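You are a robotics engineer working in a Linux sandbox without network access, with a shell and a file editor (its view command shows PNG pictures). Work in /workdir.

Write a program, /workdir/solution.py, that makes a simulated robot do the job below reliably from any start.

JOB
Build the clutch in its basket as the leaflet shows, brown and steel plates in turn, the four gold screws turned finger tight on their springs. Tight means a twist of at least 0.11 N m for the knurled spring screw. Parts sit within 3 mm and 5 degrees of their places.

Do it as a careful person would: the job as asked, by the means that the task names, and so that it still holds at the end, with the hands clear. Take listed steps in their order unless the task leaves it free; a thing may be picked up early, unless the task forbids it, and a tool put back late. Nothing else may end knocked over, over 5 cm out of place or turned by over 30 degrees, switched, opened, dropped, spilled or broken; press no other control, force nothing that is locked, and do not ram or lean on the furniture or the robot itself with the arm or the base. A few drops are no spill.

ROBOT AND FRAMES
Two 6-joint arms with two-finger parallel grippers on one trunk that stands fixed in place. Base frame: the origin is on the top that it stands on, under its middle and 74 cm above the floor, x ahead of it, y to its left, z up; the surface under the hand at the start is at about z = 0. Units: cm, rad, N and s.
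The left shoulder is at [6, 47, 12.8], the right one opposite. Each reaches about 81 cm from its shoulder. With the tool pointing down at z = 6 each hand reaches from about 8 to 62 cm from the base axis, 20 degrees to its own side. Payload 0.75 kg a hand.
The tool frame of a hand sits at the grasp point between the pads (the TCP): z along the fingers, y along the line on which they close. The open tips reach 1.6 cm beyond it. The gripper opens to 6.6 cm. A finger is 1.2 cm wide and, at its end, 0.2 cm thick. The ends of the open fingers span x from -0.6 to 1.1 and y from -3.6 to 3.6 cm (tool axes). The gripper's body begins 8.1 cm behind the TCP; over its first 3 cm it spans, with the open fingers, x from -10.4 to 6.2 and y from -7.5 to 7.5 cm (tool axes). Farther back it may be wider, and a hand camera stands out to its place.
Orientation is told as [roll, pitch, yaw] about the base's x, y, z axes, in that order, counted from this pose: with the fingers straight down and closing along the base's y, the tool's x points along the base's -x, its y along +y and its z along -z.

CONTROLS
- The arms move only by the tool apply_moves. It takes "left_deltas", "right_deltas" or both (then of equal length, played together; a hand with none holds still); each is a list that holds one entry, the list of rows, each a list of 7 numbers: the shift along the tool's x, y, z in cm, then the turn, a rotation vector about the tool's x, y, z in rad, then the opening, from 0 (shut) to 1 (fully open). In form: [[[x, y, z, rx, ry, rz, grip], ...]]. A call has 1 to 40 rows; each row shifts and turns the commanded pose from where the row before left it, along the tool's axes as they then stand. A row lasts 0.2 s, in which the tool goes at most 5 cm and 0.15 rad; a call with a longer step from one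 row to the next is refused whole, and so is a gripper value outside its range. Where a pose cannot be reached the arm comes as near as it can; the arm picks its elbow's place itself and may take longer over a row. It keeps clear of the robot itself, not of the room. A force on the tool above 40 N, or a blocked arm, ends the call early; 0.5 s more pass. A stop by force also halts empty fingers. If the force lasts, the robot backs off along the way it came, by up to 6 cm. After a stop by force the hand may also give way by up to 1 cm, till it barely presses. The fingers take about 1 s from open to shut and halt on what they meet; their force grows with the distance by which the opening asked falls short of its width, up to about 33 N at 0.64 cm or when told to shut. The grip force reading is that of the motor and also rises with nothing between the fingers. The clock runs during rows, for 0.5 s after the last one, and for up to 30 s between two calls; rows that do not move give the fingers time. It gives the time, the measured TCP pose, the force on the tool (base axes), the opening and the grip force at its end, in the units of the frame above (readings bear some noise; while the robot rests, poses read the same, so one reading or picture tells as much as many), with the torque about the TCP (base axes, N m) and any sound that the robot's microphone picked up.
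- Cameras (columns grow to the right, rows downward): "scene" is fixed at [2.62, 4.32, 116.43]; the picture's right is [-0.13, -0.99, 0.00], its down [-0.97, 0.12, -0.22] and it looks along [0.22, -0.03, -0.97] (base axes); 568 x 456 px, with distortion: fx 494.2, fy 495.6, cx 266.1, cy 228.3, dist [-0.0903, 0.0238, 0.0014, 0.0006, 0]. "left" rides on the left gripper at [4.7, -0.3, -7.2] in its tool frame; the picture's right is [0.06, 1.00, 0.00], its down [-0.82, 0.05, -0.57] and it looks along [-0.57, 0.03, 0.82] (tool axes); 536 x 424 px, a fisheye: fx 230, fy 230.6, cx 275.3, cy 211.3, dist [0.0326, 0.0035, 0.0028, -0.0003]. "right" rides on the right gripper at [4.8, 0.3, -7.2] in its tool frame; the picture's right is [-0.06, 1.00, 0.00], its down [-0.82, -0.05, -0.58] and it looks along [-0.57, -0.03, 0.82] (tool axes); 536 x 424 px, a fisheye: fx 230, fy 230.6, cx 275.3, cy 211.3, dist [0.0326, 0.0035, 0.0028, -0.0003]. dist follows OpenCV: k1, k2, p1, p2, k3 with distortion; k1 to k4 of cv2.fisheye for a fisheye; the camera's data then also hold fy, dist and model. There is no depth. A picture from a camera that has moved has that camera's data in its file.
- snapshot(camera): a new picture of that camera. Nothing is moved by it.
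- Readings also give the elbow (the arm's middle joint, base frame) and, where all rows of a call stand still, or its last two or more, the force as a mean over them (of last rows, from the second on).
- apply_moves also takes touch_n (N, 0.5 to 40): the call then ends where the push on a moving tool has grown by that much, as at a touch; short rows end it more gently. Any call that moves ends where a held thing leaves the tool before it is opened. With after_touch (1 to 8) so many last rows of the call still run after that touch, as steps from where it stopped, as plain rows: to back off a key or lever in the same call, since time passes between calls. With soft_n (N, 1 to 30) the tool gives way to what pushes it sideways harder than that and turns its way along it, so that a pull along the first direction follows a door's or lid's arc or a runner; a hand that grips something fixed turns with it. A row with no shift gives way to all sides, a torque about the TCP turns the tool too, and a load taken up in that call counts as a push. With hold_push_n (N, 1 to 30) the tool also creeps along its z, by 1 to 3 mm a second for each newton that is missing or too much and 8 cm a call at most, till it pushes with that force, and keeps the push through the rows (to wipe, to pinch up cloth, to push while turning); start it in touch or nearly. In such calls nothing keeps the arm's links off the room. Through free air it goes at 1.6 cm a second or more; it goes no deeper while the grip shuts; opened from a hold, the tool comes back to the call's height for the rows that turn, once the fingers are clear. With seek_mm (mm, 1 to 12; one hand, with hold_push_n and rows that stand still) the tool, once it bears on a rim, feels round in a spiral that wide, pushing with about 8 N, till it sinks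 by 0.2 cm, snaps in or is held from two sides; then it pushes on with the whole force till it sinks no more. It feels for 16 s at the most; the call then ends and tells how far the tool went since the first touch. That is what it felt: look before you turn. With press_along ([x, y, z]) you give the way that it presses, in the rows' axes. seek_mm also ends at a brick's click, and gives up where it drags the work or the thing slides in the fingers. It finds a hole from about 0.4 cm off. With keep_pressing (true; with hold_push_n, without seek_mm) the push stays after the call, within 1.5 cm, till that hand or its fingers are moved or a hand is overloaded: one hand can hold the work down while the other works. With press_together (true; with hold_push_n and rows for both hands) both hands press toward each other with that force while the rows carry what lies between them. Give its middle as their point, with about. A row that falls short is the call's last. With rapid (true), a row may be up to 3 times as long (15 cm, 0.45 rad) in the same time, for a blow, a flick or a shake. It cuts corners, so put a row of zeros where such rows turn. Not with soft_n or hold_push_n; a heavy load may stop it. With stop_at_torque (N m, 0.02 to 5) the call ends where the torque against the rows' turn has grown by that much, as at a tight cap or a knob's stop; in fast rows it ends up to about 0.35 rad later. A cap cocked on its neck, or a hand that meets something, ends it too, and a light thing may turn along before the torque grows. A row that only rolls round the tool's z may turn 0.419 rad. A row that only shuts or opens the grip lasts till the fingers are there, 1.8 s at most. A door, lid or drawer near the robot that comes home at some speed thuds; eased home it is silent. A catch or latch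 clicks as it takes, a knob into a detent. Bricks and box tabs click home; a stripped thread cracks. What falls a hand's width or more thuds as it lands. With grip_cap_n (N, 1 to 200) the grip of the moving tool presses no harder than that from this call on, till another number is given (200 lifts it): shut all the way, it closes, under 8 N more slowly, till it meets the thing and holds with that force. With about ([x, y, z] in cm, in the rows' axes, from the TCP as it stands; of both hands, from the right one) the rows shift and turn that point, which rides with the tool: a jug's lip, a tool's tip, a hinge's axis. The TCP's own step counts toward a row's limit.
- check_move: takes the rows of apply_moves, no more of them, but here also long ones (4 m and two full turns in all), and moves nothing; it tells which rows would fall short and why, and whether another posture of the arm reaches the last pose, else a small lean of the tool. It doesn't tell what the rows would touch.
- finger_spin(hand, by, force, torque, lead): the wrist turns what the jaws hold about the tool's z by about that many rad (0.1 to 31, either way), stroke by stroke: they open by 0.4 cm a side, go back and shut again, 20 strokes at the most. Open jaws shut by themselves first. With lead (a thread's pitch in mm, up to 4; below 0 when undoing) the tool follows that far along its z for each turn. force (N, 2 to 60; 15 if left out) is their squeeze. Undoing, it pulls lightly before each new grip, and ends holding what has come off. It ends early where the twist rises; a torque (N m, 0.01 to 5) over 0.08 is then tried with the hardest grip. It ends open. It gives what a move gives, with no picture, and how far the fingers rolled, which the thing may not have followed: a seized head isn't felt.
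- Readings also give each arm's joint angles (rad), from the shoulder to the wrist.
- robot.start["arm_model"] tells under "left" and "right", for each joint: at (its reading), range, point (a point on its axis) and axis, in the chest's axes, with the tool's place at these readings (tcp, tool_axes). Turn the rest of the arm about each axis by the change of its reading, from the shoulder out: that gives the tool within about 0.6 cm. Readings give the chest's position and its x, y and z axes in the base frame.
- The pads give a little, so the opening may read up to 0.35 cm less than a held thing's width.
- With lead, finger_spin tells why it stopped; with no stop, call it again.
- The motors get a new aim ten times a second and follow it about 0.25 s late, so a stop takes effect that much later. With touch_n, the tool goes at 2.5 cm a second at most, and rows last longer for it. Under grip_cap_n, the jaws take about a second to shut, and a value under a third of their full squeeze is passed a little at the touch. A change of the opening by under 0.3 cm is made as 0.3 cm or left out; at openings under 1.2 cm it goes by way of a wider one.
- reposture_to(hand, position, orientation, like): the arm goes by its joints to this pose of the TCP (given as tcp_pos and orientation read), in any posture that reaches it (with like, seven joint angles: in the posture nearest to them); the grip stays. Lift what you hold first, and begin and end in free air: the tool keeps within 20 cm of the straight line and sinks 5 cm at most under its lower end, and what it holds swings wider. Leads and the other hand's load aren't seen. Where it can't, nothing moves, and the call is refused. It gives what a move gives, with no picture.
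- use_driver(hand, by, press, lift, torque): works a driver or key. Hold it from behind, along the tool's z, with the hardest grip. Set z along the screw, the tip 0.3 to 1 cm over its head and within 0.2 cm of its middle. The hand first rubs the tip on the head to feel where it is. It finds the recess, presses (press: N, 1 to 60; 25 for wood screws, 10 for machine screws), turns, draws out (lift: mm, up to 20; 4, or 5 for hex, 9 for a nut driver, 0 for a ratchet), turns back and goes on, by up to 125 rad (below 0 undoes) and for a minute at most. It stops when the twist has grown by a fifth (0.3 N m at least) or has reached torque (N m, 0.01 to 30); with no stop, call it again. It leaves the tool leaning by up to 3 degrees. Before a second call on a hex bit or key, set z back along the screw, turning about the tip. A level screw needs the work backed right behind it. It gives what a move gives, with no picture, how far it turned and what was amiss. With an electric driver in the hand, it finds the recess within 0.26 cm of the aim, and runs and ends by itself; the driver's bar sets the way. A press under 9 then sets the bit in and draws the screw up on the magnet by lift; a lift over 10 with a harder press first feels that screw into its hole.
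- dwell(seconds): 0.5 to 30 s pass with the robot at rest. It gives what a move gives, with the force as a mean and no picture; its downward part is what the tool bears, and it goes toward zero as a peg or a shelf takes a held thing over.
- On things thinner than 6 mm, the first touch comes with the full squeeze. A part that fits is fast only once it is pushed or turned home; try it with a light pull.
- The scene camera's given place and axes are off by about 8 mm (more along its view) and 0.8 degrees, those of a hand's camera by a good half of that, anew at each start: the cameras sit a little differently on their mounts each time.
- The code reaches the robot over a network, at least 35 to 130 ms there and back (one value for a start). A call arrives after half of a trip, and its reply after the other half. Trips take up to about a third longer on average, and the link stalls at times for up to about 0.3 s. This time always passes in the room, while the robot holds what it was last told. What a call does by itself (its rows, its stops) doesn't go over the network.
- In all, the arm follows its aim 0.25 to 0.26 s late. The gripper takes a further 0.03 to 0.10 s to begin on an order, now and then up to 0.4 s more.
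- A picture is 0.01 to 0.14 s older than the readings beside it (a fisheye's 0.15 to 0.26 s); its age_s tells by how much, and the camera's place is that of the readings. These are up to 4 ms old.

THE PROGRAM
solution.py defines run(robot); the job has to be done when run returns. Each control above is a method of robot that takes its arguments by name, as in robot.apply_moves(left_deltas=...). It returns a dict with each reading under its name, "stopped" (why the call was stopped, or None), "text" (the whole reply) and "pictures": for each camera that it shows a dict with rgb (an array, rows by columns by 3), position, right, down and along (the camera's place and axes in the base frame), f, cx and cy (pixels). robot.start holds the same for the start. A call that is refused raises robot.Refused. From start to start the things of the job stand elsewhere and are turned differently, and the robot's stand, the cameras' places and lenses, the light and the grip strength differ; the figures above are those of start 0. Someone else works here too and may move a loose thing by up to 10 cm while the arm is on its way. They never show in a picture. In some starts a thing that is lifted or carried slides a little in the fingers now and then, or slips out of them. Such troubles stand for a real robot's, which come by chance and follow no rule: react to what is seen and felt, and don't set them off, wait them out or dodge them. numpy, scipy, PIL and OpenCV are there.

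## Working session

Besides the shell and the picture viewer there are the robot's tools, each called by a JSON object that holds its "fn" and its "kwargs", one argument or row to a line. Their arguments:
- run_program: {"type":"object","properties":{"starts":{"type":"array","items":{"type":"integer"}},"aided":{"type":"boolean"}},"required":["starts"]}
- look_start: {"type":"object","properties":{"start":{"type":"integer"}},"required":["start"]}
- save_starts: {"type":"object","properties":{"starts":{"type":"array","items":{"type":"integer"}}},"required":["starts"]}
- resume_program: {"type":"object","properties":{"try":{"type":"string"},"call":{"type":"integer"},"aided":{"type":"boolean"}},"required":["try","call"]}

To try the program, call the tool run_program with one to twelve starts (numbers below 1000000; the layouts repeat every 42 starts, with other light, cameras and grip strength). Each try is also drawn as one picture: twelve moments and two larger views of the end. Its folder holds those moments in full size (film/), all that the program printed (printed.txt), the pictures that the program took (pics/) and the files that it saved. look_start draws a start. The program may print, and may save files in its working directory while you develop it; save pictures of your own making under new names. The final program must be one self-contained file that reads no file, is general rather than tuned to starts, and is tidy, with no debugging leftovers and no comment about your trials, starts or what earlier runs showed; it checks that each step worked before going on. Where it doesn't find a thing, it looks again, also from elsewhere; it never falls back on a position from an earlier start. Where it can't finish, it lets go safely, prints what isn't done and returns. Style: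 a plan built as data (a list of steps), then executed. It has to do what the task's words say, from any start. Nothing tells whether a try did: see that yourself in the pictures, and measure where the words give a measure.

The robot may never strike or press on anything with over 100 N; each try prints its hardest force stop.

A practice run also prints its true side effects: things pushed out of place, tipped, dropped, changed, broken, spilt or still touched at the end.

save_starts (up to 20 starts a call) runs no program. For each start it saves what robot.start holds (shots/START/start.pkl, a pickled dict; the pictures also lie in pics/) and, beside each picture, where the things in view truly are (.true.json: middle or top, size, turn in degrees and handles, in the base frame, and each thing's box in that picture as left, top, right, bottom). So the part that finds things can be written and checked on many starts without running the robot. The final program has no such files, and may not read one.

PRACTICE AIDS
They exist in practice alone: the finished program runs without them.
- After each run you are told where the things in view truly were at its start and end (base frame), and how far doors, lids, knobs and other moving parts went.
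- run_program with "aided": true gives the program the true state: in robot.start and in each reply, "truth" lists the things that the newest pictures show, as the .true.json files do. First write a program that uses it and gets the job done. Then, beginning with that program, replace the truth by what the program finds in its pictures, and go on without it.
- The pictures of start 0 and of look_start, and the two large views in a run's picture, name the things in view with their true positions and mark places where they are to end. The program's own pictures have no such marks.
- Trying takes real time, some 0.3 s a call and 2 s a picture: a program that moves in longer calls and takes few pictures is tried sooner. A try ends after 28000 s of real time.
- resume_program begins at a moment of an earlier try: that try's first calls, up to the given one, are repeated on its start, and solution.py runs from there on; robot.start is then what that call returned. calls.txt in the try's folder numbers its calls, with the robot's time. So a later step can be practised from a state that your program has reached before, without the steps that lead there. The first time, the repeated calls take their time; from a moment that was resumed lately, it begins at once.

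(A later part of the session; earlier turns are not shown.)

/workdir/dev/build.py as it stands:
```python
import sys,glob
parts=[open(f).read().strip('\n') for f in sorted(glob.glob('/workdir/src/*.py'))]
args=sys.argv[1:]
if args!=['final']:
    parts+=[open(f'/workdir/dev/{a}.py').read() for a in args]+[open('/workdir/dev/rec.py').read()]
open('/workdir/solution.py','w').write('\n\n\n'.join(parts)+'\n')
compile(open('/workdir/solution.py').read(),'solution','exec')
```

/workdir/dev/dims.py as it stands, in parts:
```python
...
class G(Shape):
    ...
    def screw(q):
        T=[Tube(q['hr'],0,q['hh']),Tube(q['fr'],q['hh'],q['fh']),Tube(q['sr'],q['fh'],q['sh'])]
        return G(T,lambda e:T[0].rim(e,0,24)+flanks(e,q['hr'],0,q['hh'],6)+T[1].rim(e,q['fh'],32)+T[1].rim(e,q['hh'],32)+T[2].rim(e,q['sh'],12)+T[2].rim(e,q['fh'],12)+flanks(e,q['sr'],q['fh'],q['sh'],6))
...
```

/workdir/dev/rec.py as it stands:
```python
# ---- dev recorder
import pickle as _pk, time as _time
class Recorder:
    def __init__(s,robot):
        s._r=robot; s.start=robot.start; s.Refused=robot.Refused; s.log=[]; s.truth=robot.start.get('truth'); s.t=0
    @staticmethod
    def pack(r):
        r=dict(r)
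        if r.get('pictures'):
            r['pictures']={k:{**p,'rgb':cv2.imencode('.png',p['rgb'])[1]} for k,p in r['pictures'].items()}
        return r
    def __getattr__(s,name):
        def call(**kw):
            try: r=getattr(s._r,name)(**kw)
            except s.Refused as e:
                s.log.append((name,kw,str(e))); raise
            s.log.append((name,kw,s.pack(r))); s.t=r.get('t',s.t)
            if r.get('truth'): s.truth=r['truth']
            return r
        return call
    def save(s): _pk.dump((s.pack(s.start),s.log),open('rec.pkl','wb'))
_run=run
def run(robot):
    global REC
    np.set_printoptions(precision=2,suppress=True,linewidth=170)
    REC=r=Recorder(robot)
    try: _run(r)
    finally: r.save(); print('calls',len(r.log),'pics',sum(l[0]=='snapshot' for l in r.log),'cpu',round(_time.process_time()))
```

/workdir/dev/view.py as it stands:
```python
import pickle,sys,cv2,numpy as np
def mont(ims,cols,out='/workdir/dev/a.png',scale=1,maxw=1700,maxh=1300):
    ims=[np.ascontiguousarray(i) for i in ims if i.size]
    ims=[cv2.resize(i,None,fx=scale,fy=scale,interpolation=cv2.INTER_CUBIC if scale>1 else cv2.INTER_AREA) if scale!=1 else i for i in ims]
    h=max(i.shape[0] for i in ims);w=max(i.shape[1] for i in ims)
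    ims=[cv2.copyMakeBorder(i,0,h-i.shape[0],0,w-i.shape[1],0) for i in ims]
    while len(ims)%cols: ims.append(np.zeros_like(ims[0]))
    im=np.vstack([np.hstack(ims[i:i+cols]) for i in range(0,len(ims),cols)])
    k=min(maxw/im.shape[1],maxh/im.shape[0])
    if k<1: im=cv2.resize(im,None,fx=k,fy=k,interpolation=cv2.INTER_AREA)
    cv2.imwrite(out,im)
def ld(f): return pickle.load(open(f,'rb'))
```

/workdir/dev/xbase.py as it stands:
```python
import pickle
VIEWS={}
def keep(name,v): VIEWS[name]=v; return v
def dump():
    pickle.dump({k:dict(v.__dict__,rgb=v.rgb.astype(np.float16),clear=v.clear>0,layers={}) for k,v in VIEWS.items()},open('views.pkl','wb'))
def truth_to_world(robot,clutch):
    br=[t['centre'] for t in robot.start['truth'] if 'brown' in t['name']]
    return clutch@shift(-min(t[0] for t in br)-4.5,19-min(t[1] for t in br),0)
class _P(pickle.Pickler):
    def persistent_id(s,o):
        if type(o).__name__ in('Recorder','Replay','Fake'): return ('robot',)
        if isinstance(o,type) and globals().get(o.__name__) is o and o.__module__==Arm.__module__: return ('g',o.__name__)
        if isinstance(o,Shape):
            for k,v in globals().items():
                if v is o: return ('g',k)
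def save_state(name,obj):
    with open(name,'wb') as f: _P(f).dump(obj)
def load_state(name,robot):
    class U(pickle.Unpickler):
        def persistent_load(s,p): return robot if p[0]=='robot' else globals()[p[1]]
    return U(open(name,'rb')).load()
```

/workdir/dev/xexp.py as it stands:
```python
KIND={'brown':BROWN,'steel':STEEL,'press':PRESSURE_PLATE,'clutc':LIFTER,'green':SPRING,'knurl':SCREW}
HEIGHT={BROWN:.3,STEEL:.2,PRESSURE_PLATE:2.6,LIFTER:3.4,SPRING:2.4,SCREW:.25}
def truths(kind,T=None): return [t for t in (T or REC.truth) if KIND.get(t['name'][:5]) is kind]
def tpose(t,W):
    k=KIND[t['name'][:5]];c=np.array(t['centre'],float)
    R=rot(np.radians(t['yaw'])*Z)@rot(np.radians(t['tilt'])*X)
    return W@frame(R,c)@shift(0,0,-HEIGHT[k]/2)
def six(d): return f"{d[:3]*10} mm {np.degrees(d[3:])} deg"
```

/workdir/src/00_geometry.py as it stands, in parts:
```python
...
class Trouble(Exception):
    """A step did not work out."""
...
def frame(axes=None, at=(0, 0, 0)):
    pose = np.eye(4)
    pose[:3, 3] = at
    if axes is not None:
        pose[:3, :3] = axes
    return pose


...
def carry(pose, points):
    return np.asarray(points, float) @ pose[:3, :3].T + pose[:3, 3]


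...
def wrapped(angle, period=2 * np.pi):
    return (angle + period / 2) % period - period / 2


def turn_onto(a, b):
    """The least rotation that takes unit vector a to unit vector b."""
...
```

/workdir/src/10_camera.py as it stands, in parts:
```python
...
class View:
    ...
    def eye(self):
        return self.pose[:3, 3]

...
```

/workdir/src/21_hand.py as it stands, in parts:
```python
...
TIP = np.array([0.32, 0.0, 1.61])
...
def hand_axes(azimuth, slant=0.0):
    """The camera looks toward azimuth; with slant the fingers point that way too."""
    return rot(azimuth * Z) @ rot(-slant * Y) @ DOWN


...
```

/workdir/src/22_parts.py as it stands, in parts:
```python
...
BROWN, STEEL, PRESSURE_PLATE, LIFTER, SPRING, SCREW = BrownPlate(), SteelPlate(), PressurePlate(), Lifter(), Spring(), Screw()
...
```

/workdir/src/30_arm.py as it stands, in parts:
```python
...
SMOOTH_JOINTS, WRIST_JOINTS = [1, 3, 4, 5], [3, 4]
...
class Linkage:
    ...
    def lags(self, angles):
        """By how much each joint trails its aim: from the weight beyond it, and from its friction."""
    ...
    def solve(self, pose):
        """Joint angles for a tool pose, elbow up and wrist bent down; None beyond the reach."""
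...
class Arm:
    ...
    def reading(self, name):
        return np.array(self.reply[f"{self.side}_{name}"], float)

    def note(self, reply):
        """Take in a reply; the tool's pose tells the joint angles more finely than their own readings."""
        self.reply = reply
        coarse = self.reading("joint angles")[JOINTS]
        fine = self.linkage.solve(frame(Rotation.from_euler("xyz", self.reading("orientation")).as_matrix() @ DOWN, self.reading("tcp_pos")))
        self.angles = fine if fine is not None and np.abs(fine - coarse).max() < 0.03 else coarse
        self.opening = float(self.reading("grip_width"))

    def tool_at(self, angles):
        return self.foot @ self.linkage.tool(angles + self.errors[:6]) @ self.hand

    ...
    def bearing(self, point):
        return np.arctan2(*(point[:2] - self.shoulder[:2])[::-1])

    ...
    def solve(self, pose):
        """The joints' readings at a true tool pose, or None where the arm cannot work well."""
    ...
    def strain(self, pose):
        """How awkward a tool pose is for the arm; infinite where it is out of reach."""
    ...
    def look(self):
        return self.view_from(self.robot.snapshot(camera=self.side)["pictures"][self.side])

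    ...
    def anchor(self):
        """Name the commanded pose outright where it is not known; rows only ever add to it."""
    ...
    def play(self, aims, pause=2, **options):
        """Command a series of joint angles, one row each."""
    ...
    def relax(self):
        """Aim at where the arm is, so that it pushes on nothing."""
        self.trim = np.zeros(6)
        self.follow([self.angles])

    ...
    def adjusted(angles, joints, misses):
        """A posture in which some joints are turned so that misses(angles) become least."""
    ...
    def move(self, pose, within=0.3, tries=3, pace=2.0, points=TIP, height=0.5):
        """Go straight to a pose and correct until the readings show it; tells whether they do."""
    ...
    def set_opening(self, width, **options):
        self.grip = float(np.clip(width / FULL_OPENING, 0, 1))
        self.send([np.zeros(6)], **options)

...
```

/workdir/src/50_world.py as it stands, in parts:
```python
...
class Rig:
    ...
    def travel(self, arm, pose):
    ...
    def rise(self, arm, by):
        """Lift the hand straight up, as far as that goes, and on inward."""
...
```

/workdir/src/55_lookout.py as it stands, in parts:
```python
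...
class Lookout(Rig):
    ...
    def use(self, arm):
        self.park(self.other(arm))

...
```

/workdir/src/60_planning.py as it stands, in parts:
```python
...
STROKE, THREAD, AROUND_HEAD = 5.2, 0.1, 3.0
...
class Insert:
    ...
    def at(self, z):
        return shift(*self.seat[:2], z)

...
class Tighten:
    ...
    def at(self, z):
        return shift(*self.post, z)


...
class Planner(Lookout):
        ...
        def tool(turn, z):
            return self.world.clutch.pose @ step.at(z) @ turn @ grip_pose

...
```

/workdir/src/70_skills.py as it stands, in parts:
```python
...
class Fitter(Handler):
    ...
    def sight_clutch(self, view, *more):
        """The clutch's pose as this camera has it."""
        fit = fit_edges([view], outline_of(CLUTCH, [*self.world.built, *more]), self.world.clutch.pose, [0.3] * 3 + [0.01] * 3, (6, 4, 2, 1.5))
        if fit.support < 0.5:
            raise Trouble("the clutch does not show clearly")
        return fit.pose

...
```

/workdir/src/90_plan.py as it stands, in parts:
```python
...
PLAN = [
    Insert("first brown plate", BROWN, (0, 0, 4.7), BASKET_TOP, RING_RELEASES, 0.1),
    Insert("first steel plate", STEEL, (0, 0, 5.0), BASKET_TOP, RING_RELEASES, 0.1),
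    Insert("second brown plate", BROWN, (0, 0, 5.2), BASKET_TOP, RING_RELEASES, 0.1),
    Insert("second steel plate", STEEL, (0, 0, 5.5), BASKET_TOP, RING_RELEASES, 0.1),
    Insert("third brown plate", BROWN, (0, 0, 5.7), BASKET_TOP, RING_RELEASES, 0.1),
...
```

```bash
cd /workdir; cat > dev/x12.py <<'E'
def run(robot):
    import glob,itertools
    f=glob.glob('/workdir/runs/027_start%s/state12_*'%os.getcwd().split('start')[-1].split('_')[0])[0];B=CUR['B']=load_state(f,robot);step=CUR['step']=PLAN[12]
    for a in B.arms: a.note(robot.start);a.anchored=False
    world=B.world;screw=world.built[-1];rng=np.random.default_rng(1);S=dict(ang=0,top=0,said=set())
    def over(clutch,az,tips): return frame(turn_onto(Z,clutch[:3,2])@hand_axes(az),carry(clutch@step.at(9.88-min(S['ang'],2160)/3600),tips*Z))@frame(at=-TIP)
    def yaw(): return max(truths(SCREW),key=lambda t:t['centre'][2])['yaw']
    def wind(arm,by,place,rate=.41,**o):
        arm.anchor();axis=arm.linkage.tool(arm.angles)[:3,2];r0=arm.angles[5]
        rolled=arm.angles+np.outer(np.linspace(0,by,2+int(abs(by)/rate))[1:],arm.linkage.roll_sense*np.eye(6)[5])
        P=[arm.adjusted(s,WRIST_JOINTS,lambda a:(carry(arm.tool_at(a),TIP)-place)[:2]) for s in rolled];trip=False
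        try: arm.play([a+arm.linkage.lags(a)[0]+arm.trim for a in P],pause=0,rapid=rate>.15,**o)
        except Stopped as e:
            k=str(e)[40:75]
            if k[-12:] not in S['said']: S['said'].add(k[-12:]);print(e,'|',arm.reply['text'][:300])
            if 'torque' not in str(e)[:110]: raise
            trip=True
        return (arm.angles[5]-r0)*arm.linkage.roll_sense,-np.sign(by)*arm.reading('torque')@axis,trip
    for arm in B.arms+B.arms[::-1][1:]:
        az=arm.bearing(screw.core);az+=arm.linkage.roll_sense*arm.solve(over(world.clutch.pose,az,0))[5]+STROKE/2
        def enter():
            B.use(arm);arm.set_opening(3);B.travel(arm,over(world.clutch.pose,az,2.6));S['c']=B.sight_clutch(arm.look());arm.move(over(S['c'],az,1.9),.15,4,.7)
        enter()
        def stroke(name,by,sq=200,T=0,rate=.41):
            pose=over(S['c'],az,.45);place=carry(pose,TIP);n0=len(REC.log);y=yaw()
            def off(): return (carry(arm.tool,TIP)-place)*10
            try:
                if by<0: wind(arm,-by,place);pose=over(S['c'],az+by,.45)
                ok=arm.move(pose,.13,5,.7,height=.7);n=len(REC.log)-n0
                arm.set_opening(0,grip_cap_n=sq);x0=off()@arm.tool[:3,0];z0=off()[2]
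                r,tq,trip=wind(arm,by,place,rate,**(dict(stop_at_torque=T) if T else {}));x1=off()@arm.tool[:3,0];w=arm.opening
                if not 1.35<w<1.55: raise Trouble(f'w {w}')
                arm.set_opening(3);o2=off()
                bk=wind(arm,-r,place,rate)[1] if by>0 else 0
                d=wrapped(y-yaw()-np.degrees(r)/2,360)+np.degrees(r)/2;S['ang']+=d
                print('S',arm.side,name,'sq',sq,'T',T,'rate',rate,'by %.1f rolled %.0f turned %.0f trip %d tq %.2f back %.2f rel %.0f moves %d x0 %.1f z0 %.1f x1 %.1f open %.1f ret %.1f'%(by,np.degrees(r),d,trip,tq,bk,S['ang']-S['top'],n,x0,z0,x1,np.hypot(*o2[:2]),np.hypot(*off()[:2])))
                S['top']=max(S['top'],S['ang']);return d
            except Trouble as t:
                print('X',arm.side,name,str(t)[:100]);arm.set_opening(3);arm.relax();B.rise(arm,3);S['ang']+=wrapped(y-yaw()-np.degrees(by)/2,360)+np.degrees(by)/2;enter();return 99
        while S['top']<2050: stroke('run',5.2,200,.05)
        while stroke('seat',1.0)>30: pass
        for T,sq in itertools.product((.02,.035,.05,.07),(20,200)):
            rate=.41 if S.get('pass',0)<2 else .14
            stroke('undo',-5.2);stroke('undo',-rng.uniform(2.2,4.5))
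            stroke('short',.7,sq,T,.14);stroke('short',.7,sq,T,.41)
            for _ in range(4):
                stroke('long',5.2,sq,T,rate)
                if S['ang']>S['top']-40: break
            for r in (.14,.41,.14): stroke('short',.7,sq,T,r)
            stroke('short',.7,sq,0,.14);stroke('short',.7,sq,0,.41)
        S['pass']=S.get('pass',0)+1;B.rise(arm,4)
E
python dev/build.py xbase xexp xl x12; sed -n 545,548p runs/027_start35/calls.txt | cut -c1-120
```

```text
545 969.9 s apply_moves
546 970.1 s snapshot
547 975.3 s apply_moves
548 976.3 s apply_moves
```

{"fn": "resume_program", "kwargs": {
  "try": "027_start35",
  "call": 546,
  "aided": true
}}

```text
start 35: the program crashed; ended at 1138 s after 84 calls; force stops 0; side effects: none; picture: runs/028_start35/film.png
truly, at the start (base frame, cm): brown friction plate middle [28.5, 19.0, 1.5], turned -90.0 degrees; steel clutch plate middle [28.5, -19.0, 1.4], turned -90.0 degrees; brown friction plate middle [28.5, 35.0, 1.5], turned -90.0 degrees; steel clutch plate middle [34.8, -35.6, 0.9], turned -94.0 degrees; brown friction plate middle [44.5, 19.0, 1.5], turned -90.0 degrees; clutch lifter middle [48.2, 1.1, 1.7], turned 114.0 degrees; pressure plate middle [42.9, 36.7, 1.3], turned -86.0 degrees; green clutch spring middle [44.6, -5.2, 1.2], turned -113.0 degrees; green clutch spring middle [14.6, -17.6, 1.2], turned -128.0 degrees; green clutch spring middle [8.7, -26.3, 1.2], turned -42.0 degrees; green clutch spring middle [37.2, -16.9, 1.2], turned -40.0 degrees; knurled spring screw middle [30.0, -7.7, 2.1], turned -1.0 degrees; knurled spring screw middle [30.0, -27.9, 0.9], turned 56.0 degrees; knurled spring screw middle [51.8, -18.2, 1.2], turned 48.0 degrees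; knurled spring screw middle [40.1, -3.8, 2.1], turned -69.0 degrees; leaflet middle [63.9, -5.5, 13.3], turned -88.0 degrees
truly, at the end (base frame, cm): brown friction plate middle [33.0, 0.0, 4.8], turned -180.0 degrees; steel clutch plate middle [33.0, 0.0, 5.0], turned -90.0 degrees; brown friction plate middle [33.0, 0.0, 5.8], turned -179.0 degrees; steel clutch plate middle [33.0, -0.1, 5.5], turned -89.0 degrees; brown friction plate middle [33.0, 0.0, 5.3], turned 180.0 degrees; clutch lifter middle [33.0, 0.0, 6.3], turned 117.0 degrees; pressure plate middle [33.0, 0.0, 7.3], turned 180.0 degrees; green clutch spring middle [34.9, 2.0, 8.1], turned -122.0 degrees; green clutch spring middle [31.1, -1.9, 8.1], turned -144.0 degrees; green clutch spring middle [34.9, -1.8, 8.1], turned -159.0 degrees; green clutch spring middle [31.0, 1.9, 8.1], turned 29.0 degrees; knurled spring screw middle [30.0, -7.7, 2.1], turned -1.0 degrees; knurled spring screw middle [30.0, -27.9, 0.9], turned 56.0 degrees; knurled spring screw middle [51.8, -18.2, 1.2], turned 48.0 degrees; knurled spring screw middle [34.9, 1.9, 9.5], turned 158.0 degrees; leaflet middle [63.9, -5.5, 13.3], turned -88.0 degrees
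4 x1 1.4 open 2.4 ret 3.0
S right run sq 200 T 0.05 rate 0.41 by 5.2 rolled 297 turned 299 trip 0 tq 0.11 back 0.09 rel 299 moves 3 x0 0.0 z0 -1.4 x1 -0.2 open 0.9 ret 2.0
S right run sq 200 T 0.05 rate 0.41 by 5.2 rolled 297 turned 302 trip 0 tq 0.19 back 0.08 rel 302 moves 5 x0 1.3 z0 -1.1 x1 0.7 open 2.4 ret 2.2
S right seat sq 200 T 0 rate 0.41 by 1.0 rolled 56 turned 56 trip 0 tq 0.31 back 0.08 rel 56 moves 2 x0 0.1 z0 -0.7 x1 0.5 open 0.4 ret 2.2
S right seat sq 200 T 0 rate 0.41 by 1.0 rolled 56 turned 6 trip 0 tq 0.24 back 0.10 rel 6 moves 1 x0 0.6 z0 -0.8 x1 1.8 open 2.0 ret 4.0
S right undo sq 200 T 0 rate 0.41 by -5.2 rolled -297 turned -295 trip 0 tq 0.13 back 0.00 rel -295 moves 5 x0 0.9 z0 -1.0 x1 1.2 open 4.4 ret 4.4
X right undo the right arm fell short of its aim
calls 84 pics 2 cpu 2
Traceback (most recent call last):
  File "solution.py", line 2456, in stroke
    ok=arm.move(pose,.13,5,.7,height=.7);n=len(REC.log)-n0
  File "solution.py", line 2338, in g
    r=f(s,*a,**k)
  File "solution.py", line 1135, in move
    self.follow(path, pace if attempt == 0 else 0.5)
    ~~~~~~~~~~~^^^^^^^^^^^^^^^^^^^^^^^^^^^^^^^^^^^^^
  File "solution.py", line 1072, in follow
    raise Stopped(f"the {self.side} arm fell short of its aim")
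<run_path>.Stopped: the right arm fell short of its aim

During handling of the above exception, another exception occurred:

Traceback (most recent call last):
  File "solution.py", line 2508, in run
    try: _run(r)
         ~~~~^^^
  File "solution.py", line 2471, in run
    stroke('undo',-5.2);stroke('undo',-rng.uniform(2.2,4.5))
                        ~~~~~~^^^^^^^^^^^^^^^^^^^^^^^^^^^^^^
  File "solution.py", line 2466, in stroke
    print('X',arm.side,name,str(t)[:100]);arm.set_opening(3);arm.relax();B.rise(arm,3);S['ang']+=wrapped(y-yaw()-np.degrees(by)/2,360)+np.degrees(by)/2;enter();return 99
                                                                         ~~~~~~^^^^^^^
  File "solution.py", line 1563, in rise
    arm.move(slanting, 0.2, 1, 1.2)
    ~~~~~~~~^^^^^^^^^^^^^^^^^^^^^^^
  File "solution.py", line 2338, in g
    r=f(s,*a,**k)
  File "solution.py", line 1134, in move
    raise Trouble(f"the {self.side} arm cannot reach a pose")
<run_path>.Trouble: the right arm cannot reach a pose
```

```bash
cd /workdir; head -12 runs/028_start35/printed.txt | cut -c1-400; cd dev; python - <<'E'
from lib import *
st,log=ld('/workdir/runs/028_start35/rec.pkl')
for i in range(66,84):
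    n,k,r=log[i]
    if isinstance(r,str): print(i,n,r);continue
    rows=np.array(k.get('right_deltas',[[np.zeros(7)]])[0])
    print(i,n,len(rows),rows[:,:6].sum(0).round(2),r['right_joint angles'],r['right_grip_width'],(r['stopped'] or '')[:80])
E
```

```text
S right run sq 200 T 0.05 rate 0.41 by 5.2 rolled 297 turned 300 trip 0 tq 0.11 back 0.08 rel 300 moves 5 x0 1.6 z0 3.7 x1 1.1 open 0.8 ret 1.0
X right run w 1.74
S right run sq 200 T 0.05 rate 0.41 by 5.2 rolled 297 turned 300 trip 0 tq 0.10 back 0.11 rel 598 moves 2 x0 0.2 z0 -0.7 x1 -0.1 open 3.1 ret 2.1
S right run sq 200 T 0.05 rate 0.41 by 5.2 rolled 297 turned 301 trip 0 tq 0.14 back 0.07 rel 301 moves 1 x0 0.2 z0 -0.8 x1 -0.1 open 2.6 ret 1.5
S right run sq 200 T 0.05 rate 0.41 by 5.2 rolled 297 turned 300 trip 0 tq 0.09 back 0.06 rel 300 moves 1 x0 1.7 z0 -1.4 x1 1.4 open 2.4 ret 3.0
S right run sq 200 T 0.05 rate 0.41 by 5.2 rolled 297 turned 299 trip 0 tq 0.11 back 0.09 rel 299 moves 3 x0 0.0 z0 -1.4 x1 -0.2 open 0.9 ret 2.0
S right run sq 200 T 0.05 rate 0.41 by 5.2 rolled 297 turned 302 trip 0 tq 0.19 back 0.08 rel 302 moves 5 x0 1.3 z0 -1.1 x1 0.7 open 2.4 ret 2.2
S right seat sq 200 T 0 rate 0.41 by 1.0 rolled 56 turned 56 trip 0 tq 0.31 back 0.08 rel 56 moves 2 x0 0.1 z0 -0.7 x1 0.5 open 0.4 ret 2.2
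S right seat sq 200 T 0 rate 0.41 by 1.0 rolled 56 turned 6 trip 0 tq 0.24 back 0.10 rel 6 moves 1 x0 0.6 z0 -0.8 x1 1.8 open 2.0 ret 4.0
S right undo sq 200 T 0 rate 0.41 by -5.2 rolled -297 turned -295 trip 0 tq 0.13 back 0.00 rel -295 moves 5 x0 0.9 z0 -1.0 x1 1.2 open 4.4 ret 4.4
X right undo the right arm fell short of its aim
calls 84 pics 2 cpu 2
66 apply_moves 3 [ 0.21 -0.37 -0.81  0.03  0.01  1.  ] [1.045, 0.883, 0.0, 0.553, 0.009, 1.684, -1.618] 1.43 
67 apply_moves 1 [0. 0. 0. 0. 0. 0.] [1.045, 0.883, 0.0, 0.543, 0.012, 1.682, -1.607] 3.02 
68 apply_moves 3 [ 0.02  0.27 -0.44 -0.01 -0.01 -0.99] [1.045, 0.885, 0.0, 0.515, 0.014, 1.707, -2.58] 3.02 
69 apply_moves 13 [ 0.45 -1.44 -0.77  0.08  0.01  5.21] [1.045, 0.897, 0.0, 0.478, -0.005, 1.738, 2.608] 3.02 
70 apply_moves 8 [ 0.06 -0.27  0.44 -0.01  0.02 -0.03] [1.049, 0.857, 0.0, 0.602, -0.009, 1.644, 2.602] 3.02 
71 apply_moves 6 [-0.3   0.19  1.55  0.01 -0.03  0.  ] [1.049, 0.867, 0.0, 0.59, -0.01, 1.665, 2.594] 3.02 
72 apply_moves 6 [ 0.11  0.1  -1.77 -0.02  0.02  0.01] [1.049, 0.869, 0.0, 0.572, -0.017, 1.67, 2.597] 3.02 
73 apply_moves 6 [-0.06 -0.21  1.77  0.02 -0.03 -0.  ] [1.049, 0.885, 0.0, 0.553, -0.014, 1.693, 2.599] 3.02 
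74 apply_moves 1 [0. 0. 0. 0. 0. 0.] [1.047, 0.885, 0.0, 0.553, -0.01, 1.691, 2.599] 1.43 
75 apply_moves 13 [ 0.27  1.61 -0.79 -0.09  0.   -5.2 ] [1.045, 0.909, 0.0, 0.504, 0.003, 1.726, -2.588] 1.43 
76 apply_moves 1 [0. 0. 0. 0. 0. 0.] [1.045, 0.904, 0.0, 0.52, 0.007, 1.698, -2.601] 3.02 
77 apply_moves 9 [ 0.29 -0.92  0.08  0.05 -0.    3.38] [1.045, 0.915, 0.0, 0.485, -0.01, 1.714, 0.761] 3.02 
78 apply_moves 3 [ 0.08 -0.06  0.63  0.02  0.02  0.  ] [1.045, 0.946, 0.0, 0.435, -0.01, 1.749, 0.771] 3.02 
79 apply_moves 6 [-0.07  0.04 -1.8  -0.02 -0.02  0.  ] [1.045, 0.962, 0.0, 0.379, -0.01, 1.782, 0.775] 3.02 
80 apply_moves 6 [ 0.06 -0.03  1.82  0.03  0.03 -0.01] [1.045, 1.021, 0.0, 0.288, -0.012, 1.836, 0.771] 3.02 
81 apply_moves 1 [0. 0. 0. 0. 0. 0.] [1.045, 1.021, 0.0, 0.286, -0.012, 1.836, 0.771] 3.02 
82 reposture_to 1 [0. 0. 0. 0. 0. 0.] [1.045, 1.023, 0.0, 0.288, -0.014, 1.836, 0.771] 3.02 
83 apply_moves 3 [ 0.04  0.04  0.72  0.01  0.01 -0.  ] [1.045, 1.025, 0.0, 0.318, -0.01, 1.815, 0.771] 3.02 
```

```bash
cd /workdir; python - <<'E'
s=open('dev/x12.py').read()
s=s.replace("for arm in B.arms+B.arms[::-1][1:]:","best=min(B.arms,key=lambda a:a.strain(over(world.clutch.pose,a.bearing(screw.core),2.6)))\n    for arm in [best]*3:")
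s=s.replace("rate=.41 if S.get('pass',0)<2 else .14","rate=.41 if S.get('pass',0)!=1 else .14")
open('dev/x12.py','w').write(s)
E
python dev/build.py xbase xexp xl x12
```

```text
(no output)
```

{"fn": "resume_program", "kwargs": {
  "try": "027_start35",
  "call": 546,
  "aided": true
}}

```text
start 35: the program ran to its end; ended at 4061 s after 1922 calls; force stops 0; side effects: none; picture: runs/029_start35/film.png
truly, at the start (base frame, cm): brown friction plate middle [28.5, 19.0, 1.5], turned -90.0 degrees; steel clutch plate middle [28.5, -19.0, 1.4], turned -90.0 degrees; brown friction plate middle [28.5, 35.0, 1.5], turned -90.0 degrees; steel clutch plate middle [34.8, -35.6, 0.9], turned -94.0 degrees; brown friction plate middle [44.5, 19.0, 1.5], turned -90.0 degrees; clutch lifter middle [48.2, 1.1, 1.7], turned 114.0 degrees; pressure plate middle [42.9, 36.7, 1.3], turned -86.0 degrees; green clutch spring middle [44.6, -5.2, 1.2], turned -113.0 degrees; green clutch spring middle [14.6, -17.6, 1.2], turned -128.0 degrees; green clutch spring middle [8.7, -26.3, 1.2], turned -42.0 degrees; green clutch spring middle [37.2, -16.9, 1.2], turned -40.0 degrees; knurled spring screw middle [30.0, -7.7, 2.1], turned -1.0 degrees; knurled spring screw middle [30.0, -27.9, 0.9], turned 56.0 degrees; knurled spring screw middle [51.8, -18.2, 1.2], turned 48.0 degrees; knurled spring screw middle [40.1, -3.8, 2.1], turned -69.0 degrees; leaflet middle [63.9, -5.5, 13.3], turned -88.0 degrees
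truly, at the end (base frame, cm): brown friction plate middle [33.0, 0.0, 4.8], turned -180.0 degrees; brown friction plate middle [32.9, 0.0, 5.8], turned -180.0 degrees; brown friction plate middle [33.0, 0.0, 5.3], turned 180.0 degrees; clutch lifter middle [33.0, 0.0, 6.3], turned 117.0 degrees; pressure plate middle [33.0, 0.0, 7.2], turned 180.0 degrees; green clutch spring middle [34.8, 1.9, 8.0], turned -136.0 degrees; green clutch spring middle [31.1, -1.9, 8.1], turned -144.0 degrees; green clutch spring middle [34.9, -1.9, 8.0], turned -159.0 degrees; green clutch spring middle [31.0, 1.9, 8.0], turned 29.0 degrees; knurled spring screw middle [30.0, -7.7, 2.1], turned -1.0 degrees; knurled spring screw middle [30.0, -27.9, 0.9], turned 56.0 degrees; knurled spring screw middle [51.8, -18.2, 1.2], turned 48.0 degrees; knurled spring screw middle [34.9, 1.9, 9.4], turned -135.0 degrees; leaflet middle [63.9, -5.5, 13.3], turned -88.0 degrees
.0 z0 -1.4 x1 0.4 open 1.3 ret 2.0
S left short sq 20 T 0.07 rate 0.14 by 0.7 rolled 16 turned 1 trip 1 tq -0.17 back 0.10 rel -32 moves 2 x0 0.6 z0 1.6 x1 0.3 open 0.6 ret 0.3
S left short sq 20 T 0.07 rate 0.41 by 0.7 rolled 39 turned 0 trip 0 tq 0.18 back 0.04 rel -32 moves 1 x0 0.9 z0 -1.3 x1 1.2 open 1.2 ret 0.6
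S left short sq 20 T 0.07 rate 0.14 by 0.7 rolled 40 turned -0 trip 0 tq 0.18 back 0.10 rel -32 moves 0 x0 0.8 z0 -0.1 x1 -1.0 open 0.6 ret 0.4
S left short sq 20 T 0 rate 0.14 by 0.7 rolled 40 turned 1 trip 0 tq 0.16 back 0.06 rel -31 moves 0 x0 -0.4 z0 0.1 x1 -1.8 open 1.5 ret 0.3
S left short sq 20 T 0 rate 0.41 by 0.7 rolled 39 turned -0 trip 0 tq 0.18 back 0.04 rel -31 moves 0 x0 -1.0 z0 1.2 x1 -1.4 open 0.8 ret 0.3
S left undo sq 200 T 0 rate 0.41 by -5.2 rolled -298 turned -280 trip 0 tq 0.08 back 0.00 rel -311 moves 3 x0 1.4 z0 2.1 x1 0.2 open 0.1 ret 0.1
S left undo sq 200 T 0 rate 0.41 by -4.5 rolled -254 turned -254 trip 0 tq 0.11 back 0.00 rel -565 moves 2 x0 -0.1 z0 0.6 x1 0.4 open 1.0 ret 1.0
S left short sq 200 T 0.07 rate 0.14 by 0.7 rolled 40 turned 40 trip 0 tq 0.11 back 0.07 rel -525 moves 0 x0 0.8 z0 0.5 x1 0.8 open 1.3 ret 0.8
S left short sq 200 T 0.07 rate 0.41 by 0.7 rolled 39 turned 40 trip 0 tq 0.10 back 0.05 rel -485 moves 0 x0 0.4 z0 1.3 x1 0.7 open 0.4 ret 0.9
S left long sq 200 T 0.07 rate 0.41 by 5.2 rolled 297 turned 291 trip 0 tq 0.10 back 0.07 rel -194 moves 2 x0 -1.0 z0 -0.9 x1 -1.2 open 1.6 ret 1.0
S left long sq 200 T 0.07 rate 0.41 by 5.2 rolled 151 turned 153 trip 1 tq -0.26 back 0.08 rel -41 moves 1 x0 -0.9 z0 0.8 x1 -1.2 open 1.1 ret 1.2
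S left long sq 200 T 0.07 rate 0.41 by 5.2 rolled 9 turned 8 trip 1 tq -0.27 back 0.09 rel -33 moves 1 x0 0.7 z0 -0.1 x1 -0.2 open 0.8 ret 1.2
S left short sq 200 T 0.07 rate 0.14 by 0.7 rolled 14 turned 2 trip 1 tq -0.20 back 0.08 rel -31 moves 0 x0 -0.1 z0 0.2 x1 0.4 open 0.7 ret 0.5
S left short sq 200 T 0.07 rate 0.41 by 0.7 rolled 21 turned 11 trip 1 tq -0.28 back 0.06 rel -20 moves 0 x0 0.9 z0 1.2 x1 0.9 open 2.0 ret 0.8
S left short sq 200 T 0.07 rate 0.14 by 0.7 rolled 4 turned 1 trip 1 tq -0.15 back 0.07 rel -19 moves 5 x0 0.0 z0 -1.3 x1 0.0 open 0.6 ret 0.6
S left short sq 200 T 0 rate 0.14 by 0.7 rolled 40 turned 4 trip 0 tq 0.21 back 0.10 rel -15 moves 0 x0 -0.2 z0 1.0 x1 -0.6 open 0.9 ret 0.6
S left short sq 200 T 0 rate 0.41 by 0.7 rolled 39 turned 5 trip 0 tq 0.29 back 0.09 rel -10 moves 1 x0 1.1 z0 -0.7 x1 -0.1 open 0.3 ret 1.3
calls 1922 pics 31 cpu 16
```

```bash
cd /workdir; grep -v "^S " runs/029_start35/printed.txt | cut -c1-420 | head -30; cat > dev/t13.py <<'E'
import sys,re,numpy as np
R=[]
for l in open(sys.argv[1]):
    if l.startswith('S '):
        w=l.split();d=dict(name=w[2]);d.update({k:float(v) for k,v in zip(w[3::2],w[4::2])});R.append(d)
print(len(R))
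from collections import defaultdict
G=defaultdict(list)
for d in R:
    if d['name'] in('short','long'):
        seated=d['rel']>-60
        G[d['name'],d['T'],d['sq'],d['rate'],seated].append(d)
for k in sorted(G):
    g=G[k];print(k,' '.join(f"{'T' if d['trip'] else '-'}{d['rolled']:.0f}/{d['turned']:.0f}@{d['rel']:.0f}"+(f":{d['tq']*100:.0f}" if not d['trip'] else '') for d in g))
for k in('moves','x0','z0','x1','open','ret'):
    v=np.array([d[k] for d in R]);print(k,v.mean().round(2),v.std().round(2),np.abs(v).max())
E
python dev/t13.py runs/029_start35/printed.txt
```

```text
X left run w 1.74
the left arm was stopped: stopped in row 6 (left hand): the torque grew by the amount asked; the commanded pose is now the measured one | t: 1164.5
left_tcp_pos: [35.12, 1.86, 11.9]
left_orientation: [-0.051, 0.025, 0.071]
left_force: [2.7, -3.2, 1.5]
left_torque: [0.0, 0.0, -0.1]
left_grip_width: 1.45
left_gripper_force: 19.0
left_joint angles: [0.981, 0.66, 0.0, 0.944, 0.047, 1.506, 1.051]
left_elbow: [18.91, 27.79, 32.92]
right_tcp
X left undo w 1.74
X left long w 1.76
X left short w 1.76
X left short w 1.76
the left arm was stopped: stopped in row 13 (left hand): the torque grew by the amount asked; the commanded pose is now the measured one | t: 1842.1
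left_tcp_pos: [34.4, 1.86, 11.49]
left_orientation: [0.043, -0.06, 3.02]
left_force: [-0.9, -0.4, -0.4]
left_torque: [0.08, -0.01, -0.09]
left_grip_width: 1.47
left_gripper_force: 19.2
left_joint angles: [0.983, 0.677, 0.0, 0.929, 0.073, 1.541, -2.283]
left_elbow: [19.01, 27.5, 32.38]
righ
X left short w 1.7
X left long w 1.72
X left short w 1.74
X left short w 1.74
X left short w 1.74
288
('long', 0.02, 20.0, 0.14, False) -298/291@-105:16 T38/39@-66 T6/0@-66 T11/2@-64
('long', 0.02, 20.0, 0.41, False) -297/288@-102:13 T6/-14@-64
('long', 0.02, 20.0, 0.41, True) T88/52@-50 T17/10@-54 T283/285@-59 T6/1@-41
('long', 0.02, 200.0, 0.14, False) -297/295@-95:20 T14/9@-86
('long', 0.02, 200.0, 0.14, True) T40/40@-42
('long', 0.02, 200.0, 0.41, False) -297/295@-215:10 T143/136@-79 -297/299@-143:12 T60/60@-83
('long', 0.02, 200.0, 0.41, True) T44/51@-28 T18/27@-56
('long', 0.035, 20.0, 0.14, False) -298/299@-145:15 T20/7@-84
('long', 0.035, 20.0, 0.41, False) -297/282@-75:21 T7/-16@-62 -297/297@-87:21 T7/-18@-63
('long', 0.035, 20.0, 0.41, True) T28/29@-46 T52/35@-52 T35/7@-45
('long', 0.035, 200.0, 0.14, False) -297/296@-165:14 T90/90@-75
('long', 0.035, 200.0, 0.14, True) T30/30@-45
('long', 0.035, 200.0, 0.41, False) -297/295@-184:12 -297/295@-126:11 T72/64@-62 T11/-9@-63
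('long', 0.035, 200.0, 0.41, True) T135/127@-57 T28/13@-44 T8/11@-33 T8/8@-54
('long', 0.05, 20.0, 0.14, False) -297/295@-105:14 T26/27@-78
('long', 0.05, 20.0, 0.14, True) T19/0@-56
('long', 0.05, 20.0, 0.41, False) -297/291@-102:15 -297/293@-161:12
('long', 0.05, 20.0, 0.41, True) T51/51@-51 T63/8@-43 -297/10@-33:19 T111/105@-56 T58/7@-49 T65/6@-43
('long', 0.05, 200.0, 0.14, False) -297/298@-196:8 T124/125@-71 T8/5@-66 T12/4@-62
('long', 0.05, 200.0, 0.41, False) -297/300@-112:13 -298/297@-123:13 T68/57@-66
('long', 0.05, 200.0, 0.41, True) T53/58@-54 T50/33@-21 T33/27@-39
('long', 0.07, 20.0, 0.14, False) -297/291@-104:12
('long', 0.07, 20.0, 0.14, True) T18/3@-58
('long', 0.07, 20.0, 0.41, False) -297/301@-168:13 -297/297@-118:12
('long', 0.07, 20.0, 0.41, True) T279/129@-39 -297/74@-44:17 -297/11@-33:19
('long', 0.07, 200.0, 0.14, False) -297/297@-152:14 T103/91@-61
('long', 0.07, 200.0, 0.14, True) T17/5@-56 T6/-2@-58
('long', 0.07, 200.0, 0.41, False) -297/298@-143:10 -297/291@-194:10
('long', 0.07, 200.0, 0.41, True) T95/100@-43 T9/12@-31 T151/153@-41 T9/8@-33
('short', 0.0, 20.0, 0.14, True) -40/3@-50:12 -40/-0@-32:17 -40/1@-31:18 -39/2@-35:20 -39/4@-50:20 -40/1@-51:20 -40/1@-49:21 -39/1@-47:19 -40/1@-40:27 -40/3@-46:23 -40/1@-41:24 -40/1@-31:16
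('short', 0.0, 20.0, 0.41, True) -39/7@-43:23 -39/1@-31:19 -39/0@-31:14 -40/-0@-35:22 -39/4@-46:19 -39/4@-47:19 -39/3@-46:22 -39/3@-44:23 -39/2@-38:28 -39/3@-43:19 -39/2@-39:26 -39/-0@-31:18
('short', 0.0, 200.0, 0.14, True) -39/10@-12:32 -39/16@-14:31 -39/15@-14:24 -40/9@-24:19 -39/20@-15:24 -39/11@-23:18 -39/12@-16:28 -39/13@-25:23 -40/4@-14:25 -40/4@-15:21
('short', 0.0, 200.0, 0.41, True) -39/3@-9:27 -39/4@-10:28 -39/4@-10:25 -39/1@0:15 -40/9@-15:30 -39/6@-9:33 -39/9@-14:28 -39/5@-11:28 -39/8@-17:23 -39/5@-9:26 -39/5@-10:29
('short', 0.02, 20.0, 0.14, False) -40/40@-429:11 T3/-6@-60 -40/40@-436:14 T10/1@-63 -40/39@-384:14
('short', 0.02, 20.0, 0.14, True) T21/1@-53 T20/0@-54
('short', 0.02, 20.0, 0.41, False) -39/39@-390:13 -39/40@-396:12 -39/40@-344:13
('short', 0.02, 20.0, 0.41, True) T17/6@-54 T17/9@-54 T8/-0@-41
('short', 0.02, 200.0, 0.14, False) -40/40@-548:17 -40/40@-429:15 -40/39@-481:15
('short', 0.02, 200.0, 0.14, True) T16/1@-27 T3/-0@-22 T7/1@-35 T16/3@-28
('short', 0.02, 200.0, 0.41, False) -39/38@-510:10 -39/39@-390:10 -39/39@-442:10
('short', 0.02, 200.0, 0.41, True) T18/5@-22 T6/8@-36 T11/13@-31
('short', 0.035, 20.0, 0.14, False) -40/40@-394:13 -39/39@-481:11 T4/8@-68 -40/40@-422:16 T13/3@-60
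('short', 0.035, 20.0, 0.14, True) T14/-0@-32 T5/-0@-49
('short', 0.035, 20.0, 0.41, False) -40/37@-357:15 -39/37@-444:11 -40/38@-384:8
('short', 0.035, 20.0, 0.41, True) T15/1@-32 T23/16@-52 T27/11@-49
('short', 0.035, 200.0, 0.14, False) -40/40@-518:8 -40/37@-502:13 -40/40@-460:13 T13/1@-62
('short', 0.035, 200.0, 0.14, True) T14/3@-30 T3/-5@-30 T3/6@-39 T11/1@-33 T4/3@-38
('short', 0.035, 200.0, 0.41, False) -40/39@-479:14 -40/41@-461:15 -39/39@-421:11
('short', 0.035, 200.0, 0.41, True) T15/5@-25 T8/5@-34 T32/21@-41
('short', 0.05, 20.0, 0.14, False) -40/40@-440:9 -40/40@-494:12
('short', 0.05, 20.0, 0.14, True) -40/1@-32:21 T15/0@-32 T20/0@-56 T25/1@-50 T6/-0@-43 T7/-0@-42
('short', 0.05, 20.0, 0.41, False) -40/40@-393:14 -39/40@-400:15 -40/40@-454:10
('short', 0.05, 20.0, 0.41, True) -39/-0@-32:20 T10/1@-42
('short', 0.05, 200.0, 0.14, False) -40/40@-451:12 -40/38@-534:14 T14/2@-60 -40/39@-460:13
('short', 0.05, 200.0, 0.14, True) T3/0@-21 T14/2@-29 T7/4@-35 T2/1@-18
('short', 0.05, 200.0, 0.41, False) -39/39@-412:8 -40/40@-494:12 -40/40@-420:10
('short', 0.05, 200.0, 0.41, True) T4/-10@-31 T34/21@-39 T25/23@-19
('short', 0.07, 20.0, 0.14, False) -40/36@-509:11 -40/40@-434:12 -40/40@-456:10
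('short', 0.07, 20.0, 0.14, True) T9/-0@-39 -39/1@-37:25 T23/2@-53 T30/1@-48 T16/1@-32 -40/-0@-32:18
('short', 0.07, 20.0, 0.41, False) -39/40@-469:11 -39/39@-395:11
('short', 0.07, 20.0, 0.41, True) -39/1@-38:23 -39/4@-49:14 -39/0@-32:18
('short', 0.07, 200.0, 0.14, False) -40/37@-481:11 -40/40@-486:9 -40/40@-525:11
('short', 0.07, 200.0, 0.14, True) T13/2@-29 T4/1@-18 T18/2@-56 T8/3@-34 T14/2@-31 T4/1@-19
('short', 0.07, 200.0, 0.41, False) -40/40@-441:10 -40/37@-449:9 -39/40@-485:10
('short', 0.07, 200.0, 0.41, True) T21/10@-19 T38/19@-37 T21/11@-20
moves 1.15 1.32 6.0
x0 0.2 0.75 2.3
z0 0.19 1.1 4.2
x1 0.13 0.95 4.7
open 0.93 0.55 2.9
ret 0.88 0.52 3.6
```

```bash
cd /workdir; sed -n '/===== screw 2/,/===== screw 3/p' runs/027_start19/log.txt | tail -22 | cut -c1-170; sed -n 40,70p runs/027_start19/log.txt | cut -c1-190
```

```text
[792 v195] hold (0.4 -0.5 0.6 mm|2.9 -2.6 -1.0) w 1.44 [9] max 0.73 n64 truth err [0.7 0.2 0.6] tilt 0/3 yaw 31
[792 v195]  clutch (-0.0 0.0 -0.4 mm|0.0 0.1 -0.1) 0.88 n116 part at (-0.6 0.3 99.7 mm|0.2 3.2 -0.2)
[792 v195] lowered True
[798 v196]  clutch (0.0 0.1 -0.3 mm|0.1 -0.0 -0.0) 0.91 n175
[798 v196] settled (0.1 -0.3 1.7 mm|0.9 -0.8 0.0) 0.79 0.81 n63 truth err [-0.3  0.2  1.7] tilt 0/1 yaw 31
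[798 v196] ===== tightening screw 2 t 1431.9 cpu 96
[802 v197]  clutch (0.2 0.1 -0.4 mm|-0.0 0.0 0.0) 0.95 n146
[812 v197] stroke [0.16 0.09] turned 203 gf 29.2 w 1.44 off [11.7 -0.5  2.6] 
[819 v197] stroke [0.14 0.09] turned 250 gf 29.1 w 1.44 off [ 9.7 -0.7  0.8] 
[828 v197] stroke [0.16 0.13] turned 202 gf 29.0 w 1.47 off [10.6 -2.5  2.3] 
[837 v197] stroke [0.14 0.13] turned 187 gf 28.9 w 1.44 off [10.4 -1.3 -0.3] 
[846 v197] stroke [0.15 0.07] turned 191 gf 28.9 w 1.44 off [12.2 -2.2  5.3] 
[855 v197] stroke [0.16 0.1 ] turned 213 gf 29.7 w 1.44 off [10.5 -3.4  1.4] 
[864 v197] stroke [0.14 0.13] turned 162 gf 29.1 w 1.44 off [13.9 -2.5  2.1] 
[880 v197] stroke [0.09 0.14] turned 142 gf 29.7 w 1.44 off [13.7 -3.3  3.6] 
[889 v197] stroke [0.2  0.27] turned 348 gf 29.0 w 1.44 off [ 48.  -23.2   4.9] 
[890 v197] TROUBLE the right arm fell short of its aim in ['g', 'stroke', 'g', 'move', 'follow'] 0.79 0.81 n63
[897 v198]  clutch (-0.1 0.2 -0.4 mm|-0.0 0.2 -0.0) 0.96 n141
[903 v198] stroke [0.32 0.1 ] turned 204 gf 29.1 w 1.44 off [0.4 0.1 1.7] 
[907 v198] stroke [0.32 0.08] turned 0 gf 29.1 w 1.44 off [-0.1  1.6  2.3] 
[912 v198] stroke [0.27 0.11] turned 1 gf 28.2 w 1.44 off [0.9 1.4 0.3] 
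[913 v198] ===== screw 3 t 1643.9 cpu 98
[146 v59] PICK brown plate left [43.7  9.2  1.5] slope 0.14 upper True table False open 3.6
[149 v60] spot (0.4 0.7 -0.3 mm|0.0 -0.2 0.1) 0.81 n133 truth err [ 0.6 -0.1 -0.6] tilt 0/0 yaw -90
[156 v60] grasp left w 1.89 of 1.97 miss (-1.4 -1.0 -0.8 mm|-0.0 -0.6 -0.1)
[158 v61] hold (0.7 0.1 0.7 mm|0.0 0.2 0.6) w 1.89 [9] max 0.75 n95 truth err [ 1.5 -0.9  0.1] tilt 0/0 yaw -89
[158 v61] INSERT left slope 0.16
[160 v62] hold (-0.1 0.0 0.1 mm|0.1 0.1 0.1) w 1.89 [9] max 0.79 n95 truth err [ 0.8 -0.9  0.5] tilt 0/0 yaw -91
[160 v62]  clutch (0.2 -0.2 -0.4 mm|-0.0 -0.1 -0.1) 0.87 n284 part at (-2.2 -0.7 111.3 mm|0.2 0.3 -0.2)
[166 v63] hold (-0.5 -0.5 -1.2 mm|-0.7 -0.8 0.2) w 1.89 [9] max 0.78 n95 truth err [ 0.2  0.7 -1. ] tilt 1/1 yaw -90
[166 v63]  clutch (0.1 0.0 -0.4 mm|-0.1 0.1 -0.1) 0.88 n181 part at (-0.0 0.5 71.9 mm|-0.3 1.2 0.1)
[166 v63] TROUBLE the brown plate sits badly in the fingers in ['pass_on', 'g', 'insert', 'g', 'lower'] [9] max 0.78 n95
[170 v63] PUT DOWN at [15.  3.  0.] lean 0.00
[172 v64] hold (0.8 0.4 1.0 mm|0.6 0.7 -0.3) w 1.89 [9] max 0.77 n95 truth err [ 1.3 -0.4  0.4] tilt 1/1 yaw -120
[186 v66] locate brown plate [27.7 25.1  1.5] score 0.86 truth err [0.9 0.1 0.4] tilt 0/0 yaw -90
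[186 v66] route 3.7 direct
[186 v66] PICK brown plate left [27.7 25.1  1.5] slope 0.15 upper True table False open 3.6
[189 v67] spot (0.3 -0.3 -0.0 mm|-0.2 0.1 -0.2) 0.90 n130 truth err [ 1.2 -0.2  0.3] tilt 0/0 yaw -90
[193 v67] grasp left w 1.89 of 1.97 miss (0.7 -0.1 1.3 mm|-0.9 1.1 0.3)
[195 v68] hold (0.1 -0.2 -0.0 mm|0.0 0.2 -0.2) w 1.89 [9] max 0.76 n98 truth err [ 0.8 -0.3  0.7] tilt 0/0 yaw -91
[195 v68] INSERT left slope 0.17
[197 v69] hold (-0.3 0.4 0.3 mm|0.1 0.1 -0.0) w 1.89 [9] max 0.82 n99 truth err [-0.4 -0.4  0.1] tilt 0/0 yaw 90
[197 v69]  clutch (-0.0 0.0 -0.1 mm|0.0 0.0 0.0) 0.89 n254 part at (-1.5 -0.6 112.7 mm|-0.1 -0.1 0.2)
[203 v70] hold (0.1 0.1 0.2 mm|-0.1 -0.2 0.1) w 1.89 [9] max 0.73 n98 truth err [-0.6  0.1  0.2] tilt 1/1 yaw 90
[203 v70]  clutch (-0.1 0.3 -0.5 mm|0.0 -0.0 -0.1) 0.93 n240 part at (-0.5 0.2 73.2 mm|-1.0 -0.5 0.3)
[204 v71] hold (0.0 -0.0 -0.0 mm|0.0 -0.0 0.0) w 1.89 [9] max 0.72 n98 truth err [-0.6  0.   0.2] tilt 1/1 yaw 90
[204 v71]  clutch (-0.1 0.3 -0.5 mm|0.0 0.0 -0.1) 0.93 n240 part at (-0.5 0.2 73.2 mm|-1.0 -0.5 0.3)
[204 v71] lowered True
[209 v71] TROUBLE the left arm fell short of its aim in ['insert', 'rise', 'g', 'move', 'follow'] [9] max 0.72 n98
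[214 v72]  clutch (0.8 -0.8 0.8 mm|-0.2 -0.1 -0.1) 0.93 n360
[214 v72] settled (-0.3 0.5 -1.0 mm|-0.3 0.4 0.6) 0.81 0.81 0.54 0.50 0.45 n127 truth err [-0.7 -0.6 -0.5] tilt 0/0 yaw 90
[214 v72] ===== second steel plate t 393.4 cpu 40
[219 v74] locate steel plate [ 29.5 -43.6   1.3] score 0.91 truth err [-0.7  0.8 -1.2] tilt 0/1 yaw -87
```

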